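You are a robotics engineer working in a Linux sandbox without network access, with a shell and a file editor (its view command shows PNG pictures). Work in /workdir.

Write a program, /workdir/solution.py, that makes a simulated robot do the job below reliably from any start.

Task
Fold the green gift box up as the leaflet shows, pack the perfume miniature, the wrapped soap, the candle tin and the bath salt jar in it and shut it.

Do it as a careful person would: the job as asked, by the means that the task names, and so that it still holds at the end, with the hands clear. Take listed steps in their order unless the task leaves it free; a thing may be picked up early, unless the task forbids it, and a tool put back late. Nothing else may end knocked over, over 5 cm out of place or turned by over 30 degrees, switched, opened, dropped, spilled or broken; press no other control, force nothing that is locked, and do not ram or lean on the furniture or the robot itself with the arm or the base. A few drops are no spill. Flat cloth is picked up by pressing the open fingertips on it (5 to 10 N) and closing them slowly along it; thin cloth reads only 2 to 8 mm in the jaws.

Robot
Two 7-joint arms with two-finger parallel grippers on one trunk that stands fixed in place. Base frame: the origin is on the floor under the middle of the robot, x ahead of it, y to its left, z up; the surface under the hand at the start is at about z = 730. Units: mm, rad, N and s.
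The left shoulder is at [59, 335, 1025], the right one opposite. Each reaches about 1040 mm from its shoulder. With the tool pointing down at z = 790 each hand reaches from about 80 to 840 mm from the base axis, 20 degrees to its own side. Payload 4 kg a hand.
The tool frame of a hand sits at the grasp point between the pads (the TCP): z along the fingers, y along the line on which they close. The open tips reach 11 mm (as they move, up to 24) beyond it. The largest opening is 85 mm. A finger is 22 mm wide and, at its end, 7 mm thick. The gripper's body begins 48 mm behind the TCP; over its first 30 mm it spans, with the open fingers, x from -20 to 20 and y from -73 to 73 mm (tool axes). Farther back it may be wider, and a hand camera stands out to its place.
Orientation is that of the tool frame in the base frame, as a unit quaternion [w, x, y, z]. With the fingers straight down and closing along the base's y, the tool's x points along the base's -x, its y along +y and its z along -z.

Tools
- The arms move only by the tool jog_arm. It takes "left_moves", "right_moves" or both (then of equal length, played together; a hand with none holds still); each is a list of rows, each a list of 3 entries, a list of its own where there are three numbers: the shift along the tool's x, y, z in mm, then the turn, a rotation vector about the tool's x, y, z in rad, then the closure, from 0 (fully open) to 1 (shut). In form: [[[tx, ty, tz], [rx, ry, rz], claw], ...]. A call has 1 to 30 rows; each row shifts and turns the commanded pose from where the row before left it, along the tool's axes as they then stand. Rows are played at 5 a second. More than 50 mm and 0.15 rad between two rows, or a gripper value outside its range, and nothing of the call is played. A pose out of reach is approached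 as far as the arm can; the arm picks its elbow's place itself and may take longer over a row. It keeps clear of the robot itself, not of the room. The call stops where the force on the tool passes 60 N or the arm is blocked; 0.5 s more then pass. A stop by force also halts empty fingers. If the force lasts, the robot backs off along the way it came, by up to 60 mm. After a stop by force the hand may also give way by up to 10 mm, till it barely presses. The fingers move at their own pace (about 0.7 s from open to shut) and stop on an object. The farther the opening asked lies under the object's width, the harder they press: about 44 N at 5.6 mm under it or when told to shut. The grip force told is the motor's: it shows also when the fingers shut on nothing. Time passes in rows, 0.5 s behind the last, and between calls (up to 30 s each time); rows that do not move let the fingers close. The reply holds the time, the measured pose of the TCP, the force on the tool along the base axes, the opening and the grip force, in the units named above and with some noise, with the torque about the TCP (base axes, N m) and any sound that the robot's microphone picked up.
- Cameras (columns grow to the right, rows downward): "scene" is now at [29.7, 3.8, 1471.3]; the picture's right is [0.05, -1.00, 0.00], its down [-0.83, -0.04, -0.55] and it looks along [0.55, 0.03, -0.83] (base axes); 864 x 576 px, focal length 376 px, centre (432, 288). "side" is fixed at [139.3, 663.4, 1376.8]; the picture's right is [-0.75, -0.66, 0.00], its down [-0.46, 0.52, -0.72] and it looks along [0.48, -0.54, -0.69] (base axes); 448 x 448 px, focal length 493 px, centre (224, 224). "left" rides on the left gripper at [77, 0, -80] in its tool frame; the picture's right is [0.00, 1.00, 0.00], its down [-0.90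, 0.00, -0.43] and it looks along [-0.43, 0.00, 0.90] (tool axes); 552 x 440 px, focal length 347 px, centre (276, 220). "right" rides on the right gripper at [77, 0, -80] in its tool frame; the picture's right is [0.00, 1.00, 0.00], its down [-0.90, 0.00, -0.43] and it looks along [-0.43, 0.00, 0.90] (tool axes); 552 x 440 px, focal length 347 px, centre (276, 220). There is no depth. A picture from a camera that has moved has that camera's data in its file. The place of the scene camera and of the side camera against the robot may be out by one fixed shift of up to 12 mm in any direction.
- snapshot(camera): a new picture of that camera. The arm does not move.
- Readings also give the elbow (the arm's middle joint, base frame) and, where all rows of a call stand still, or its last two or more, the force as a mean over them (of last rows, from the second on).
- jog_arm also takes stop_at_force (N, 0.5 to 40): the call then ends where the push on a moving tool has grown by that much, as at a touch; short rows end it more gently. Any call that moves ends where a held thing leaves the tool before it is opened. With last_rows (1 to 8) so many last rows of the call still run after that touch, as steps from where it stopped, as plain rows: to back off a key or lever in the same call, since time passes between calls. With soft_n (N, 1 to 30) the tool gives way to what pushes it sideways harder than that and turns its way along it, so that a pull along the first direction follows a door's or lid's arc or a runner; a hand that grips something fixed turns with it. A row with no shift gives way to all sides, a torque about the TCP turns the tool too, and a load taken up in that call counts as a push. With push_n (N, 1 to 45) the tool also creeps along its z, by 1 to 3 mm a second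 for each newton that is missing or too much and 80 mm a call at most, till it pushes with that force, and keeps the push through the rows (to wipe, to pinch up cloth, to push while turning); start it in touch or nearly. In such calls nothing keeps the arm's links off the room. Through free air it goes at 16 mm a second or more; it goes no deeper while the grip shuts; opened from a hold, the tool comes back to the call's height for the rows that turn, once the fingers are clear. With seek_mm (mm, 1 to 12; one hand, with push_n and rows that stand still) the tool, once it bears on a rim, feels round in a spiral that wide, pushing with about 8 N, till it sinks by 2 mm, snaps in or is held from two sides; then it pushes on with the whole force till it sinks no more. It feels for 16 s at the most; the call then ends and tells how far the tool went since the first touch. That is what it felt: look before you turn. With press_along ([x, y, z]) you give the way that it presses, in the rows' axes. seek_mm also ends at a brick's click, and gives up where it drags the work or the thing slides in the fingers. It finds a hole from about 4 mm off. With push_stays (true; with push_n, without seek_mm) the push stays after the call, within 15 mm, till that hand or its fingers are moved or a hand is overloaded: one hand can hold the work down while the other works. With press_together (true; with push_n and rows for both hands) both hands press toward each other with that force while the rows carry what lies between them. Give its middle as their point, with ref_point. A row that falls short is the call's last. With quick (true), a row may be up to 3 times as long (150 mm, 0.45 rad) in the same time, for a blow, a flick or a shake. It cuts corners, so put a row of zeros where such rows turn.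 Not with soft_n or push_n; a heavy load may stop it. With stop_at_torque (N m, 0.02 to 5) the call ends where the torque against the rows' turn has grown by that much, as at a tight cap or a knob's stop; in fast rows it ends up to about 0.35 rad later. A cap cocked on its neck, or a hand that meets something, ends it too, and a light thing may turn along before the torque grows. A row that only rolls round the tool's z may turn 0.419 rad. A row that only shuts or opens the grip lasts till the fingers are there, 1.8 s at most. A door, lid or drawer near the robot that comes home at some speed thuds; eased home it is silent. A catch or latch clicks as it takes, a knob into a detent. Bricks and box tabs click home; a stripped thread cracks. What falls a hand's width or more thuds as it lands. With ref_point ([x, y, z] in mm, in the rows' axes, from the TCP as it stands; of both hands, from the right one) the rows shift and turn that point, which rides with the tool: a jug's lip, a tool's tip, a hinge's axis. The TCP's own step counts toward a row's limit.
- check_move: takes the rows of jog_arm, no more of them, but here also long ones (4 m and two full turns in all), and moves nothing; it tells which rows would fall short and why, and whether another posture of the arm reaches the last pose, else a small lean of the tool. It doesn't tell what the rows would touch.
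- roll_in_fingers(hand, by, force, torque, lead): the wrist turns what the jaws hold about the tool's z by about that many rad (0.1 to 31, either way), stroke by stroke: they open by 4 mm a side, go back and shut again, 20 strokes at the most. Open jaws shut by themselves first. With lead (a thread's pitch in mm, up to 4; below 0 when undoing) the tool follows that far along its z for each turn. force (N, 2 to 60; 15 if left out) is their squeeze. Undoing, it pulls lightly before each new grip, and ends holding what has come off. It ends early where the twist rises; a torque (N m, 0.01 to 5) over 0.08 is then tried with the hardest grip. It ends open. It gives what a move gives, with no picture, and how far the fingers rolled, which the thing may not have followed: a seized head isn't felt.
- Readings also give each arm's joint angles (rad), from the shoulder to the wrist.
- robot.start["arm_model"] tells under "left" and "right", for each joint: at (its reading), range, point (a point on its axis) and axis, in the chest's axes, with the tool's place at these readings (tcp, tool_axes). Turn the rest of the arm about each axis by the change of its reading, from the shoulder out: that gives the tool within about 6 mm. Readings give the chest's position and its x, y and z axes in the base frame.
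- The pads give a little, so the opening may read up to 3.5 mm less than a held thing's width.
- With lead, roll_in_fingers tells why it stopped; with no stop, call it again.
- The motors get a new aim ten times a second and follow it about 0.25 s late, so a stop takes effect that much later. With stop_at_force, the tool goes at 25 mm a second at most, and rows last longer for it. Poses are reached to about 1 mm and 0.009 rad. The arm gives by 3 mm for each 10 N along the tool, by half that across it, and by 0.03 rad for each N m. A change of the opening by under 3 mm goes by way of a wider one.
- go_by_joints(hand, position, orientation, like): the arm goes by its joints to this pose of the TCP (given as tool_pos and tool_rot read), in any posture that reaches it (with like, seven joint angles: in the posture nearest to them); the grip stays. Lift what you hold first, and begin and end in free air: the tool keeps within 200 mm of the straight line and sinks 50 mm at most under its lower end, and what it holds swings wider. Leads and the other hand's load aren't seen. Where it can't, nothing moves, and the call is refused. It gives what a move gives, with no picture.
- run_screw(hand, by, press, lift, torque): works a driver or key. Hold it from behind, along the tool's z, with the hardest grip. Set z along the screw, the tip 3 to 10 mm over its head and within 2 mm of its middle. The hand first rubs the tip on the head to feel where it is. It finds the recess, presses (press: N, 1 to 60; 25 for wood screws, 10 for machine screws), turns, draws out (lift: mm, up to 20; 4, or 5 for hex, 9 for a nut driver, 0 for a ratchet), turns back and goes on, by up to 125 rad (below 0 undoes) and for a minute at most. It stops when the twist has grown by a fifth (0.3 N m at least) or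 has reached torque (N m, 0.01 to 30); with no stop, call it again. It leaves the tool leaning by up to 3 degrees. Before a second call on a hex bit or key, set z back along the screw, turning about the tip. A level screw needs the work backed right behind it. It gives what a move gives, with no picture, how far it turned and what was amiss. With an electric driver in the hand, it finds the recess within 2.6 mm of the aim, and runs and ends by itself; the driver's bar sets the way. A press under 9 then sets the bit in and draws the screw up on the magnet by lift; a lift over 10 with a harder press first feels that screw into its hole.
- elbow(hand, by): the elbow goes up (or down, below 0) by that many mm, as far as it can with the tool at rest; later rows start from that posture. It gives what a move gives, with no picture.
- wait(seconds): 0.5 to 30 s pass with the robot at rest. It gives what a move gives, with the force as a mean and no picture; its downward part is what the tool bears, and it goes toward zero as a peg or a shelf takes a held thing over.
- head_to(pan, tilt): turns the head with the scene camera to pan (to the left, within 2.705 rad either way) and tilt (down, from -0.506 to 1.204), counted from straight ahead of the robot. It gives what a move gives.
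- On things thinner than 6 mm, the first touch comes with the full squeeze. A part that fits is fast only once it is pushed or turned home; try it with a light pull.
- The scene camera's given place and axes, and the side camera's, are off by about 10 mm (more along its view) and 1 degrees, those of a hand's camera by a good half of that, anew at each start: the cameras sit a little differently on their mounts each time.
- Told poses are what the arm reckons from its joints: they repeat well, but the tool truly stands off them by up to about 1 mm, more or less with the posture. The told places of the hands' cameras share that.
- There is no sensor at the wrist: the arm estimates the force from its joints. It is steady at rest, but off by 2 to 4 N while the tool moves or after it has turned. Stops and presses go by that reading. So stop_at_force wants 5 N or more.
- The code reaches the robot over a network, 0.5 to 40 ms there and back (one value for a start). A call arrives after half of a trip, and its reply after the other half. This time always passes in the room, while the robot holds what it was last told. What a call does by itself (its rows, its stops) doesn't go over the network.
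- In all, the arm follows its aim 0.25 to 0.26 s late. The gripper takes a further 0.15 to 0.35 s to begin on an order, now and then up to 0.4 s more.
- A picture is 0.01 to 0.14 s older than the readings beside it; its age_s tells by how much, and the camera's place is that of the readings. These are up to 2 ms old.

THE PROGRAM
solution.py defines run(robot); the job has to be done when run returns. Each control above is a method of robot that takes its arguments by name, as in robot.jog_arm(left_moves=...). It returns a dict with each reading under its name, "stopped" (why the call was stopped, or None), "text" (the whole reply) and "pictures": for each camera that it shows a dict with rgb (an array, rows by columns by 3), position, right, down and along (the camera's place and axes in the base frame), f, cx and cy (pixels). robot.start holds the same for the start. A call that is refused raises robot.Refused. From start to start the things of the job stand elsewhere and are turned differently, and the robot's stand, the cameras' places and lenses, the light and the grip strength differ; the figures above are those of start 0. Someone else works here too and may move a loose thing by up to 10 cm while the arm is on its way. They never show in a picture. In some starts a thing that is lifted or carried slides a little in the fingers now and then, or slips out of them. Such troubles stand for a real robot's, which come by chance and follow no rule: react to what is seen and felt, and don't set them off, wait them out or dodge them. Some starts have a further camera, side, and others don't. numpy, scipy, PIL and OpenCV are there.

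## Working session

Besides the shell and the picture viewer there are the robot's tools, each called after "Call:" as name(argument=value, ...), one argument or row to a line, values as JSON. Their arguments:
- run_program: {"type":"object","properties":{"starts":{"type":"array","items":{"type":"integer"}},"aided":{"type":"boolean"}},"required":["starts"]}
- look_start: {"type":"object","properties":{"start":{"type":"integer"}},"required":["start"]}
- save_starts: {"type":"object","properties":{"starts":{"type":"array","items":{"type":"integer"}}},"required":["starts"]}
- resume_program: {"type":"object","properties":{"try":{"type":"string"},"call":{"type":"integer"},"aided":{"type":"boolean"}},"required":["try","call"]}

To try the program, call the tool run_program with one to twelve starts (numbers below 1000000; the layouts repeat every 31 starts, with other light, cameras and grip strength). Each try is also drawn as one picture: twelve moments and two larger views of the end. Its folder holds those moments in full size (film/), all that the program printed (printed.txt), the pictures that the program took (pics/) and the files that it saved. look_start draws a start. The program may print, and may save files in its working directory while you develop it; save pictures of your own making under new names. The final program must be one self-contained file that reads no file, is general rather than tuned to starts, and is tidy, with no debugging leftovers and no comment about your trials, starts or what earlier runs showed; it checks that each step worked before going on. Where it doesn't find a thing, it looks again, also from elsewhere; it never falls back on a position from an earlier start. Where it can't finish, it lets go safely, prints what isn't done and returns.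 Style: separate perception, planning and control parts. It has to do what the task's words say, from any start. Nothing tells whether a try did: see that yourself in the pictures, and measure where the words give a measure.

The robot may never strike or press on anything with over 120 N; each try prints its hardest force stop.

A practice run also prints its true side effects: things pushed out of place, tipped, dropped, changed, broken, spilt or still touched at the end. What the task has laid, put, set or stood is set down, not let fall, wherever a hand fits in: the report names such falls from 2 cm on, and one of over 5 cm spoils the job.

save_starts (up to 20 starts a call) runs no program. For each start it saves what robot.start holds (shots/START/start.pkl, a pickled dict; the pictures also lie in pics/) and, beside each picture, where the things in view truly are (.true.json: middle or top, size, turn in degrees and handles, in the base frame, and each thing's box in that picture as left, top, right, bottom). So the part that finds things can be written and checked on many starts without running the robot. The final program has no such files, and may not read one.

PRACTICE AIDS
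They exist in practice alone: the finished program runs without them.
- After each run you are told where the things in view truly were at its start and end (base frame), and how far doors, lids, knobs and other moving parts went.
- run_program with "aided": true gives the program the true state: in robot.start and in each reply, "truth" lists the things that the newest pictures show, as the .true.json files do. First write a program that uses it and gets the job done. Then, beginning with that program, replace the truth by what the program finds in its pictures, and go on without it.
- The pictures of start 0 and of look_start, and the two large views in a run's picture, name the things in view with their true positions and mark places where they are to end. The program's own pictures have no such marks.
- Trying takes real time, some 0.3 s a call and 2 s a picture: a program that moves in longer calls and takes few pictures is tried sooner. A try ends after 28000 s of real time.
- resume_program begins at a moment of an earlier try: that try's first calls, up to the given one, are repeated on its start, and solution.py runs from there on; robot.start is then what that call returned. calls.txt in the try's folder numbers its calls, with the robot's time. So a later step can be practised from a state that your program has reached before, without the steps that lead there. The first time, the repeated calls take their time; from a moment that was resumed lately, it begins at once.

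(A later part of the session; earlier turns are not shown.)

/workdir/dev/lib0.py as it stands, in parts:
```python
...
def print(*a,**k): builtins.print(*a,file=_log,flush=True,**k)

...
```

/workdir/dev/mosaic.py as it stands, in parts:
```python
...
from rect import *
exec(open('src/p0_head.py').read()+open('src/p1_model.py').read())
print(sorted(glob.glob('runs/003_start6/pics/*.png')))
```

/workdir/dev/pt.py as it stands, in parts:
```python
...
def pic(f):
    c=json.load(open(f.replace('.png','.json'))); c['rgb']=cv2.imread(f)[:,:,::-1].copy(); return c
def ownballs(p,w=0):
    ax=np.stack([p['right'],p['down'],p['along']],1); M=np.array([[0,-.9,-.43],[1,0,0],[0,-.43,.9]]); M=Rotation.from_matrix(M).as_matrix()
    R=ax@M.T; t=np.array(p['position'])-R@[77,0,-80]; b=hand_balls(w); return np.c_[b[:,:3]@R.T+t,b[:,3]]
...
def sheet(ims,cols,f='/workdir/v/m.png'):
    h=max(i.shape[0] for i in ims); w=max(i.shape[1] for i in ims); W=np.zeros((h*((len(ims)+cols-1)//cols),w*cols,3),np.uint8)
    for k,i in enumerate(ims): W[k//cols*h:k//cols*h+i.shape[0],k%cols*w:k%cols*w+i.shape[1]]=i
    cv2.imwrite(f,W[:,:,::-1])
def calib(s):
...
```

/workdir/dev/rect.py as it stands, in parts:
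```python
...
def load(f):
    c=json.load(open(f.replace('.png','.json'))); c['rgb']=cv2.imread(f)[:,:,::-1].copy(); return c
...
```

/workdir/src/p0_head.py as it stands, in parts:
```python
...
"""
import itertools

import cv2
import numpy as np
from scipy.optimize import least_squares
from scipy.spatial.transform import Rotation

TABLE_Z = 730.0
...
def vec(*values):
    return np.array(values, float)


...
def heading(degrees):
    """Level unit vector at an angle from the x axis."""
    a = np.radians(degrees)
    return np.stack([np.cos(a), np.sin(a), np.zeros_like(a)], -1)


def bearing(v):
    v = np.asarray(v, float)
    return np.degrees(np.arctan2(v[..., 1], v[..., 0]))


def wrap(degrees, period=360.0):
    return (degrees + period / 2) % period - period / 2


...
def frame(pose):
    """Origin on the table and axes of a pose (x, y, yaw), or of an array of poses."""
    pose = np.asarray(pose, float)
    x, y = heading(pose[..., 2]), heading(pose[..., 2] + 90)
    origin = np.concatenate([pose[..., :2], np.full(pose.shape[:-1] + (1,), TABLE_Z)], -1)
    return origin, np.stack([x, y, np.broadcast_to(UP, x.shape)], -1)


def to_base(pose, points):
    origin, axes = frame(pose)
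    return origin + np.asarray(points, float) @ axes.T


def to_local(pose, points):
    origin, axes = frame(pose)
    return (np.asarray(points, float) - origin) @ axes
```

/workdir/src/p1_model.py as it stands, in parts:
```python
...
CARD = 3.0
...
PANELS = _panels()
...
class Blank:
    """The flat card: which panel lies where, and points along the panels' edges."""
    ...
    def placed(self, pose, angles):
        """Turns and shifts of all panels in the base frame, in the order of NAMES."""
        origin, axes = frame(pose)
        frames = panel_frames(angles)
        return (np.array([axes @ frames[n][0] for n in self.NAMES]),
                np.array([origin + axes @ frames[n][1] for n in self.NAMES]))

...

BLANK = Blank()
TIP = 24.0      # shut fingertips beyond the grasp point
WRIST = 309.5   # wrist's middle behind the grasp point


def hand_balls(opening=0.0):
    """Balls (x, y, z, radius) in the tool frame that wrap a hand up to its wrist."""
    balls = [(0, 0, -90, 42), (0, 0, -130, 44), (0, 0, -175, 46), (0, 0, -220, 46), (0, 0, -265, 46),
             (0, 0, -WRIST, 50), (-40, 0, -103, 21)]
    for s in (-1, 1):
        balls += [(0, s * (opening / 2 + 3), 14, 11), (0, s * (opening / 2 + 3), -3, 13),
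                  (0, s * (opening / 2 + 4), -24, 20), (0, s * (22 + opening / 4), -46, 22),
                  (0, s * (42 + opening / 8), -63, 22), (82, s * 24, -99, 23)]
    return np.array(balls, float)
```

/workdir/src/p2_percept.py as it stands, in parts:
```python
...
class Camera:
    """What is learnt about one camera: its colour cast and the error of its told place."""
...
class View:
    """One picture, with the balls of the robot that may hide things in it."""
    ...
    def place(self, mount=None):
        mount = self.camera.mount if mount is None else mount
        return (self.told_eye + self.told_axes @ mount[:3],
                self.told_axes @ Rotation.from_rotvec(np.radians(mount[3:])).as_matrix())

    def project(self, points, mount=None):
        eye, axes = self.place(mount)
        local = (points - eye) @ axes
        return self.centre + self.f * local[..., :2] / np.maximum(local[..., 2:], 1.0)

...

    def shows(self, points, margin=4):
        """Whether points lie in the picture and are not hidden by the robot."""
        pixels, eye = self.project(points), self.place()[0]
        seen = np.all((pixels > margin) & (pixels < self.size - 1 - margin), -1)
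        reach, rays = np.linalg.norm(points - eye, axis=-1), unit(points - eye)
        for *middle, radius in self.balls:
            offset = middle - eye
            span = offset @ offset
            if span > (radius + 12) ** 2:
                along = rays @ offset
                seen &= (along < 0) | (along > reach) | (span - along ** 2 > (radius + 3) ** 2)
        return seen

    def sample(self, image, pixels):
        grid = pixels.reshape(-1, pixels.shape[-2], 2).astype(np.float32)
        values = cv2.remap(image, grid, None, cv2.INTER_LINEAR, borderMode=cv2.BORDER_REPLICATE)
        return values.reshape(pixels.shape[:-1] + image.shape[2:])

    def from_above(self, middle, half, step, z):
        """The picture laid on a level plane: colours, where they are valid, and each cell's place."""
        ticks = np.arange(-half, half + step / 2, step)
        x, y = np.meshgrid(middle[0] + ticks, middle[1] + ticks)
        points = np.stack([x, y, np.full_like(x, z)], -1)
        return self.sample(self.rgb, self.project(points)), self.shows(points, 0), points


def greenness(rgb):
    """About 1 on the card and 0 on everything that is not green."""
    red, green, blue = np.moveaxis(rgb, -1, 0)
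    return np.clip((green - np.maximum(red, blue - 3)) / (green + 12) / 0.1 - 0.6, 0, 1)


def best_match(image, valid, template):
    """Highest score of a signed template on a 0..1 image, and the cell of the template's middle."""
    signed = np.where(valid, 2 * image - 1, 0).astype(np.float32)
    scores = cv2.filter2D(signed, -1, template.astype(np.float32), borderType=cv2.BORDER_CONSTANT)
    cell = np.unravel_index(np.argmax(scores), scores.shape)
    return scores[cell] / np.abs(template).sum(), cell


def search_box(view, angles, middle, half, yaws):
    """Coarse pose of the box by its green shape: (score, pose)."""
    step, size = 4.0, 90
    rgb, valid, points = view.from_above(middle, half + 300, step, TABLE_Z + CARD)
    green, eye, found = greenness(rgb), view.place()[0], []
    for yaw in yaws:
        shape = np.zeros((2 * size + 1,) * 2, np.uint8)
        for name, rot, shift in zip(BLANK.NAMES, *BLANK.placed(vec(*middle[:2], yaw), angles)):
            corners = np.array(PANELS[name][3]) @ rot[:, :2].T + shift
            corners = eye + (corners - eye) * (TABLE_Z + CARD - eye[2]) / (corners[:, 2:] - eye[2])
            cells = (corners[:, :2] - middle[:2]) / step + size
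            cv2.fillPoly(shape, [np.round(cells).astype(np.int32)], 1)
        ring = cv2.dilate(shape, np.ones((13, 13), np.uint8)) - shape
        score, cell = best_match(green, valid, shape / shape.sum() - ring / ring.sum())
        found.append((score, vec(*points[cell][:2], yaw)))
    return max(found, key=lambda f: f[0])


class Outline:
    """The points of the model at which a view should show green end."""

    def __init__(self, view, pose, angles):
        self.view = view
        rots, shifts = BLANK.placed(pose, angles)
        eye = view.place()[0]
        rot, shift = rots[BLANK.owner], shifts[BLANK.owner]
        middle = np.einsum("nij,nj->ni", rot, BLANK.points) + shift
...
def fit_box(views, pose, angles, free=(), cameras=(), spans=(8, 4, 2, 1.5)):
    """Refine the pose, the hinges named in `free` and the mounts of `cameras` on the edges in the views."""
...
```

View /workdir/v/a.png

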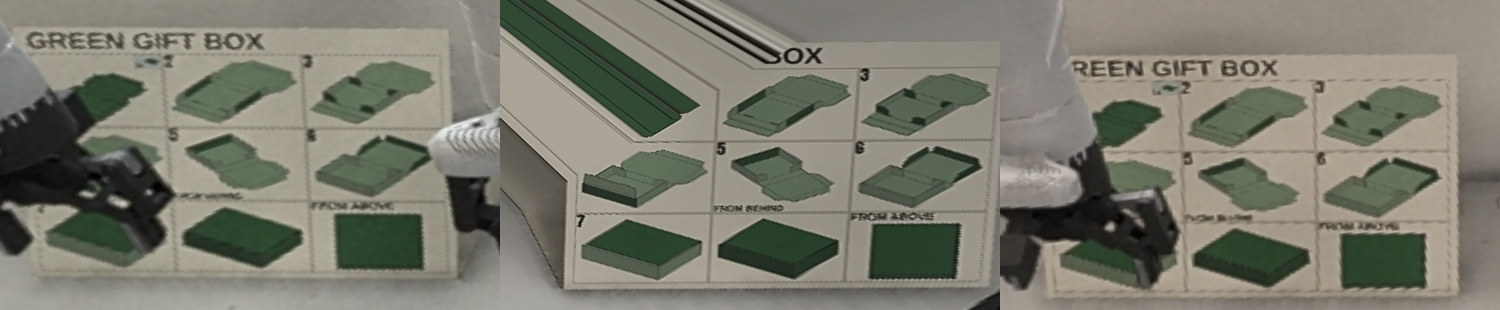

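```bash
cd /workdir && python3 - <<'E'
s=open('src/p1_model.py').read()
s=s.replace('''BLANK = Blank()
TIP''','''BLANK = Blank()

# Colours as ((red - green) / red, (red - blue) / red) with the table taken as neutral.
CREAM, WOOD = (0.04, 0.125), (0.15, 0.31)


@dataclass(frozen=True)
class Good:
    """One thing to pack. Its frame lies under the middle of its label, +y along its length."""
    name: str
    size: tuple     # width, length and height of the body
    label: tuple    # width and length of the cream label on top
    colour: tuple   # of the top round the label
    is_round: bool
    slot: tuple     # its place in the box


GOODS = (
    Good("perfume miniature", (40, 48, 22), (31, 27), (0.25, 0.71), False, (-42, 28)),
    Good("wrapped soap", (42, 62, 22), (32, 30), (0.29, 0.23), False, (42, 28)),
    Good("candle tin", (47, 47, 25), (40, 40), (0.0, 0.0), True, (-42, -27)),
    Good("bath salt jar", (41, 41, 26), (33, 33), (0.28, -0.3), True, (42, -27)),
)
BOARD = (170.0, 200.0, 8.0)
LEAFLET = (420.0, 193.0, 265.0)
LEAFLET_SLOPE = 0.7     # how far its face recedes for each mm of height
DRAWING_PITCH, DRAWING_ROWS = 136.0, (45.0, 117.0, 188.0)

TIP''')
open('src/p1_model.py','w').write(s)
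s=open('src/p0_head.py').read()
s=s.replace("import itertools\n","import itertools\nfrom dataclasses import dataclass\n").replace("from scipy.optimize import least_squares\n","")
open('src/p0_head.py','w').write(s)
s=open('src/p2_percept.py').read().rstrip()+'\n'
s=s.replace('''    def shows(self''','''    def on_level(self, pixels, z):
        eye, rays = self.place()[0], self.rays(pixels)
        return eye + rays * (z - eye[2]) / np.minimum(rays[..., 2:], -1e-3)

    def shows(self''')
s=s.replace('''def best_match(''','''def likeness(rgb, colour, tolerance):
    """1 where the hue is that of the colour, falling to 0 at the tolerance."""
    red = rgb[..., :1] + 4
    miss = np.linalg.norm((rgb[..., :1] - rgb[..., 1:]) / red - colour, axis=-1)
    return np.clip(2 - 2 * miss / tolerance, 0, 1) * (rgb.max(-1) > 45)


def patch(size, yaw, step, half, is_round=False):
    """Picture (0..1) of a centred rectangle or disc."""
    ticks = np.arange(-half, half + 1) * step
    cells = np.stack([*np.meshgrid(ticks, ticks), np.zeros((len(ticks),) * 2)], -1)
    x, y = cells @ heading(yaw), cells @ heading(yaw + 90)
    outside = np.hypot(x, y) - size[0] / 2 if is_round else np.maximum(abs(x) - size[0] / 2, abs(y) - size[1] / 2)
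    return np.clip(0.5 - outside / step, 0, 1)


def match(image, valid, template):
    """How well a 0..1 image fits a signed template at each cell, from -1 to 1."""
    signed = np.where(valid, 2 * image - 1, 0).astype(np.float32)
    kernel = (template / np.abs(template).sum()).astype(np.float32)
    return cv2.filter2D(signed, -1, kernel, borderType=cv2.BORDER_CONSTANT)


def best_of(yaws, scores_at, points):
    """(score, pose) of the best cell at the best yaw."""
    found = []
    for yaw in yaws:
        scores = scores_at(yaw)
        cell = np.unravel_index(np.argmax(scores), scores.shape)
        found.append((float(scores[cell]), vec(*points[cell][:2], yaw)))
    return max(found, key=lambda f: f[0])


def XXbest_match(''')
a=s.index('def XXbest_match'); b=s.index('def search_box'); s=s[:a]+s[b:]
a=s.index('def search_box'); b=s.index('class Outline')
s=s[:a]+'''def find_board(view):
    """(score, pose) of the wooden board, with the goods on it counted as part of it."""
    step = 4.0
    rgb, valid, points = view.from_above(vec(600, 0), 600, step, TABLE_Z + BOARD[2])
    wood = likeness(rgb, WOOD, 0.2)
    laden = np.max([wood] + [likeness(rgb, good.colour, 0.3) for good in GOODS if any(good.colour)], 0)
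    table = likeness(rgb, (0, 0), 0.15) * (rgb[..., 1] > 0.6 * np.percentile(rgb[valid][:, 1], 75))

    def scores_at(yaw):
        board = patch(BOARD, yaw, step, 42)
        around = patch(np.add(BOARD, 40), yaw, step, 42) - board
        return (match(laden, valid, board) + (match(table, valid, around) - match(wood, valid, around)) / 2) / 2
    return best_of(np.arange(0, 180, 4), scores_at, points)


def find_leaflet(view):
    """(score, pose) of the leaflet, from the grid of its green drawings."""
    green = greenness(view.rgb)
    _, _, stats, middles = cv2.connectedComponentsWithStats((green > 0.5).astype(np.uint8))
    blobs = view.on_level(middles[1:][stats[1:, cv2.CC_STAT_AREA] > 40], TABLE_Z + DRAWING_ROWS[0])

    def on_face(columns, heights):
        return [(c * DRAWING_PITCH, z * LEAFLET_SLOPE - LEAFLET[1] / 2, z) for c in columns for z in heights]
    drawn = on_face((-1, 0, 1), DRAWING_ROWS + DRAWING_ROWS[:1])
    bare = on_face((-2, -0.5, 0.5, 2), DRAWING_ROWS) + on_face((-1, 0, 1), (-5, 80))
    found = [(0.0, None)]
    for (a, b), column in itertools.product(itertools.permutations(blobs, 2), (-0.5, 0.5)):
        if abs(np.linalg.norm(b - a) - DRAWING_PITCH) < 25:
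            yaw = bearing(b - a)
            middle = (a + b) / 2 - frame((0, 0, yaw))[1] @ on_face([column], DRAWING_ROWS[:1])[0]
            pose = vec(*middle[:2], yaw)
            if to_local(pose, view.place()[0])[1] < 0:
                good, bad = (view.sample(green, view.project(to_base(pose, p))).mean() for p in (drawn, bare))
                found.append((good - bad, pose))
    return max(found, key=lambda f: f[0])


def find_good(view, good, middle, half, foot_z, step=1.0):
    """(score, pose) of a good standing on a level at foot_z, by its label and the colour round it."""
    rgb, valid, points = view.from_above(middle, half + 35, step, foot_z + good.size[2])
    cream = likeness(rgb, CREAM, 0.13)
    colour = likeness(rgb, good.colour, 0.25 if any(good.colour) else 0.13)

    def scores_at(yaw):
        label, top = (patch(size, yaw, step, int(40 / step), good.is_round) for size in (good.label, good.size))
        return (match(cream, valid, label) + match(colour * (1 - cream), valid, top - label)) / 2
    return best_of([0] if good.is_round else np.arange(0, 180, 3 * step), scores_at, points)


def search_box(view, angles, middle, half, yaws):
    """(score, pose) of the box, roughly, by its green shape."""
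    step, size = 4.0, 90
    rgb, valid, points = view.from_above(middle, half + 300, step, TABLE_Z + CARD)
    green, eye = greenness(rgb), view.place()[0]

    def scores_at(yaw):
        shape = np.zeros((2 * size + 1,) * 2, np.uint8)
        for name, rot, shift in zip(BLANK.NAMES, *BLANK.placed(vec(*middle[:2], yaw), angles)):
            corners = np.array(PANELS[name][3]) @ rot[:, :2].T + shift
            corners = eye + (corners - eye) * (TABLE_Z + CARD - eye[2]) / (corners[:, 2:] - eye[2])
            cells = (corners[:, :2] - middle[:2]) / step + size
            cv2.fillPoly(shape, [np.round(cells).astype(np.int32)], 1)
        ring = cv2.dilate(shape, np.ones((13, 13), np.uint8)) - shape
        return match(green, valid, shape / shape.sum() - ring / ring.sum())
    return best_of(yaws, scores_at, points)


'''+s[b:]+'\n\n'
open('src/p2_percept.py','w').write(s)
E
cat > dev/t3.py <<'E'
exec(open('/workdir/dev/pt.py').read())
L=json.load(open('/workdir/dev/lay.json')); out={}; ims=[]
def d(p,t,per=360): return '   -    ' if t is None or p is None else '%3.0f,%3.0f'%(np.hypot(*(p[:2]-t[:2])),wrap(p[2]-t[2],per))
for s in range(31):
    v=View(Camera('scene'),pic(f'/workdir/shots/{s}/pics/000_scene.png'),[]); T=L[str(s)]; t=time.time()
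    sb,b=find_board(v); sl,l=find_leaflet(v); line='%2d board %.2f %s leaf %.2f %s'%(s,sb,d(b,T['goods board'],180),sl,None if l is None else l.round())
    for g in GOODS:
        sg,p=find_good(v,g,b,150,738,2); line+=' | %.2f %s'%(sg,d(p,T[g.name],1 if g.is_round else 180))
    print(line,'%.1f'%(time.time()-t)); out[s]=dict(box=T['green gift box'],board=T['goods board'] or b.tolist(),leaflet=T['gift box leaflet'] or (None if l is None else l.tolist()))
    im=np.clip(v.rgb,0,255).astype(np.uint8).copy()
    cv2.polylines(im,[v.project(to_base(b,[(85,100,8),(85,-100,8),(-85,-100,8),(-85,100,8)])).astype(np.int32)],True,(255,0,0),2)
    if l is not None: cv2.polylines(im,[v.project(to_base(l,[(210,-96,0),(210,90,265),(-210,90,265),(-210,-96,0)])).astype(np.int32)],True,(255,0,0),2)
    ims.append(cv2.resize(im[:420,170:700],None,fx=.42,fy=.42,interpolation=cv2.INTER_AREA))
sheet(ims,7); json.dump(out,open('/workdir/dev/rooms.json','w'))
E
python3 dev/t3.py
```

```text
 0 board 0.71  24,  1 leaf 0.60 [895. 278. -74.] | 0.42  32, -3 | 0.90  26, -1 | 0.07 128,  0 | 0.16  24,  0 0.7
 1 board 0.77  15,  0 leaf 0.90 [ 780.   51. -101.] | 0.37  12, -2 | 0.89  11,  0 | 0.29  76,  0 | 0.19 228,  0 0.7
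 2 board 0.80    -     leaf 0.91 [ 848. -280. -147.] | 0.04  16, 79 | 0.88  23, -3 | 0.16  20,  0 | 0.09  18,  0 0.7
 3 board 0.77  11, -1 leaf 0.89 [ 969. -192. -139.] | -0.06  96,  1 | 0.85  12, -3 | 0.61  11,  0 | 0.01   9,  0 0.7
 4 board 0.74  12, -1 leaf 0.28 [1280.   93. -112.] | 0.34  19, -3 | 0.86  16, -1 | 0.10 235,  0 | 0.08  12,  0 0.7
 5 board 0.82  14,  2 leaf 0.74 [800.  97. -85.] | 0.35   2,  0 | 0.84  13,  2 | 0.28 313,  0 | 0.14  15,  0 0.7
 6 board 0.83    -     leaf 0.73 [789. 280. -94.] | 0.23  21,  1 | 0.85  11, -3 | 0.24  10,  0 | 0.20  14,  0 0.7
 7 board 0.74  21,  0 leaf 0.88 [ 974. -256. -141.] | 0.02  26,-84 | 0.91  21, -4 | 0.50  23,  0 | 0.00  83,  0 0.7
 8 board 0.74  20,  2 leaf 0.87 [ 975. -162. -140.] | 0.04  11, 88 | 0.89  19,  0 | 0.54  17,  0 | -0.06 119,  0 0.7
 9 board 0.77  11,  1 leaf 0.84 [ 912. -186. -127.] | 0.26  20, -3 | 0.89  13, -1 | 0.42  15,  0 | -0.03  75,  0 0.7
10 board 0.78    -     leaf 0.95 [860.  39. -76.] | 0.32   8,  2 | 0.86   9, -2 | 0.07 143,  0 | 0.18   6,  0 0.7
11 board 0.78  19, -1 leaf 0.90 [ 897.   41. -102.] | 0.42  20,  3 | 0.89  23, -1 | 0.46  21,  0 | 0.28  20,  0 0.7
12 board 0.76  12, -2 leaf 0.90 [ 951. -107. -152.] | 0.55   4,  2 | 0.91  11, -2 | 0.29   9,  0 | 0.16  10,  0 0.7
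13 board 0.78    -     leaf 0.90 [ 848. -229. -142.] | 0.07  20, 89 | 0.91  14,  1 | 0.18  43,  0 | 0.21  11,  0 0.7
14 board 0.73   7,  0 leaf 0.86 [ 962. -198. -132.] | 0.17  14,  0 | 0.87   8, -4 | 0.61  13,  0 | 0.14  10,  0 0.7
15 board 0.84  19,  2 leaf 0.79 [ 919.  178. -108.] | 0.35  28, -6 | 0.80  19, -4 | 0.12 186,  0 | 0.16  17,  0 0.7
16 board 0.77  21, -1 leaf 0.89 [ 911. -133. -153.] | -0.02  99,-75 | 0.86  16, -1 | 0.44  16,  0 | 0.05  18,  0 0.7
17 board 0.80   4,  1 leaf 0.79 [ 882. -297. -129.] | 0.14 272, 21 | 0.89   2, -1 | 0.47   1,  0 | 0.17   3,  0 0.7
18 board 0.77    -     leaf 0.88 [ 908. -222. -141.] | 0.30  17,  5 | 0.89   9,  1 | 0.19   9,  0 | -0.00  95,  0 0.7
19 board 0.77  11, -3 leaf 0.90 [ 855. -216. -156.] | 0.52   2, -3 | 0.91   9, -1 | 0.11  93,  0 | 0.23   8,  0 0.7
20 board 0.81  30,  0 leaf 0.82 [ 791. -400. -141.] | 0.16 196,-80 | 0.80  29,  0 | 0.38  25,  0 | 0.09 190,  0 0.7
21 board 0.80  27,  2 leaf 0.92 [ 877. -398. -129.] | 0.03  27, 88 | 0.89  30,  0 | 0.20  30,  0 | 0.25  29,  0 0.7
22 board 0.81   9,  1 leaf 0.87 [828. 225. -92.] | 0.27  10,  3 | 0.84   8, -1 | 0.12 154,  0 | 0.05  13,  0 0.7
23 board 0.73  20, -2 leaf 0.89 [ 814.   39. -104.] | 0.30  27,  0 | 0.87  16,  2 | 0.11  20,  0 | 0.19  21,  0 0.7
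24 board 0.77   7,  0 leaf 0.90 [1031.  -33. -139.] | -0.00   7,  0 | 0.84   6,  2 | 0.34   4,  0 | 0.04   5,  0 0.7
25 board 0.75   9, -2 leaf 0.91 [ 824. -311. -133.] | 0.44   8,  4 | 0.88   6,  0 | 0.47   5,  0 | -0.05   9,  0 0.7
26 board 0.77    -     leaf 0.84 [ 912.  -13. -106.] | 0.47  40,  0 | 0.87  33, -4 | 0.12 133,  0 | 0.13  32,  0 0.7
27 board 0.77  42,  0 leaf 0.89 [ 792.  174. -106.] | 0.37  49,  2 | 0.87  40, -2 | 0.31  38,  0 | 0.24  39,  0 0.7
28 board 0.76  10,  2 leaf 0.90 [ 777. -300. -132.] | 0.15  18,  2 | 0.89   6, -2 | 0.55   8,  0 | 0.23   8,  0 0.7
29 board 0.82    -     leaf 0.60 [ 813.   -1. -102.] | 0.35  16,  0 | 0.84  23,  2 | 0.14 207,  0 | 0.08  26,  0 0.7
30 board 0.70  17, -1 leaf 0.84 [897. 169. -98.] | 0.59  26,  3 | 0.91  17, -1 | 0.19  21,  0 | 0.21  18,  0 0.7
```

View /workdir/v/m.png

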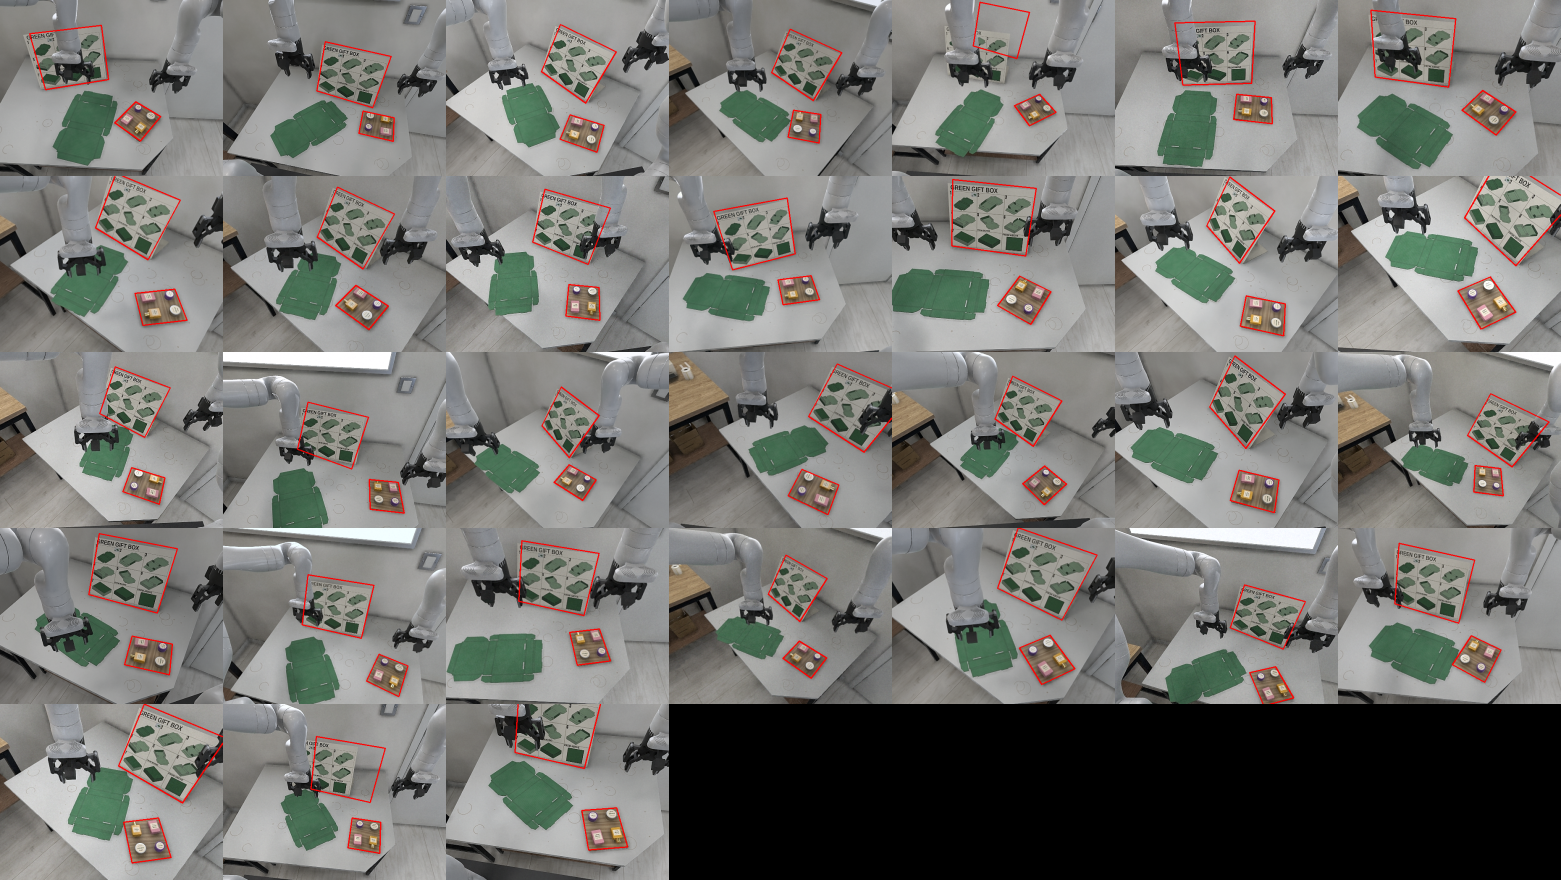

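```bash
cd /workdir && python3 - <<'E'
import json
R=json.load(open('dev/rooms.json')); R['4']['leaflet']=[920,225,-92]; R['29']['leaflet']=[830,145,-94]; json.dump(R,open('dev/rooms.json','w'))
E
cat > dev/t2.py <<'E'
exec(open('/workdir/dev/pt.py').read())
for s in(13,21,1):
    C,sc,V,pose=calib(s); vs=[v for v in V if v.camera.name=='right']
    p,_,o=fit_box(vs,pose,{},cameras=[C['right']],spans=(30,20,12,8,4,2,1.5))
    T=pickle.load(open(f'/workdir/runs/042_start{s}/rec.pkl','rb'))['truth']
    for f,w in zip(sorted(glob.glob(f'/workdir/runs/042_start{s}/pics/*_right.png'))[-2:],(0,85)):
        v=View(C['right'],pic(f),ownballs(pic(f),w)); line=''; t0=time.time()
        for g in GOODS:
            t=T[g.name]; c=to_base((*t['centre'][:2],t['yaw']),(0,-9.5 if g.name[0]=='p' else 0,0))
            sg,p=find_good(v,g,vec(*T['goods board']['centre']),150,738,2); sg2,p=find_good(v,g,p,8,738,1); line+=' | %.2f %.2f %s %.0f'%(sg,sg2,(p[:2]-c[:2]).round(1),wrap(p[2]-t['yaw'],1 if g.is_round else 180))
        print(s,line,round(time.time()-t0,1))
E
python3 dev/t2.py | grep -v coarse
```

```text
13  | 0.40 0.42 [-0.1  0.1] -1 | 0.61 0.62 [-1.  0.] 1 | 0.51 0.52 [0. 0.] 0 | 0.56 0.68 [1. 1.] 0 0.5
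13  | 0.55 0.58 [ 0.9 -0.9] 2 | 0.68 0.70 [0. 0.] 1 | 0.60 0.64 [0. 0.] 0 | 0.65 0.80 [1. 1.] 0 0.5
21  | 0.57 0.59 [0.3 0.9] 1 | 0.91 0.95 [0. 2.] 0 | 0.10 0.10 [-53. -40.] 0 | 0.62 0.72 [2. 0.] 0 0.5
21  | 0.47 0.47 [-0.7 -2.1] -89 | 0.90 0.95 [0. 2.] 0 | 0.71 0.78 [ 0. -1.] 0 | 0.70 0.78 [1. 0.] 0 0.5
1  | 0.72 0.74 [ 2.3 -0.5] -2 | 0.31 0.31 [87. 94.] -18 | 0.50 0.56 [1. 0.] 0 | 0.61 0.67 [2. 0.] 0 0.5
1  | 0.72 0.76 [ 2.3 -0.5] -2 | 0.90 0.90 [ 1. -1.] -3 | 0.55 0.60 [ 2. -1.] 0 | 0.34 0.39 [2. 0.] 0 0.5
```

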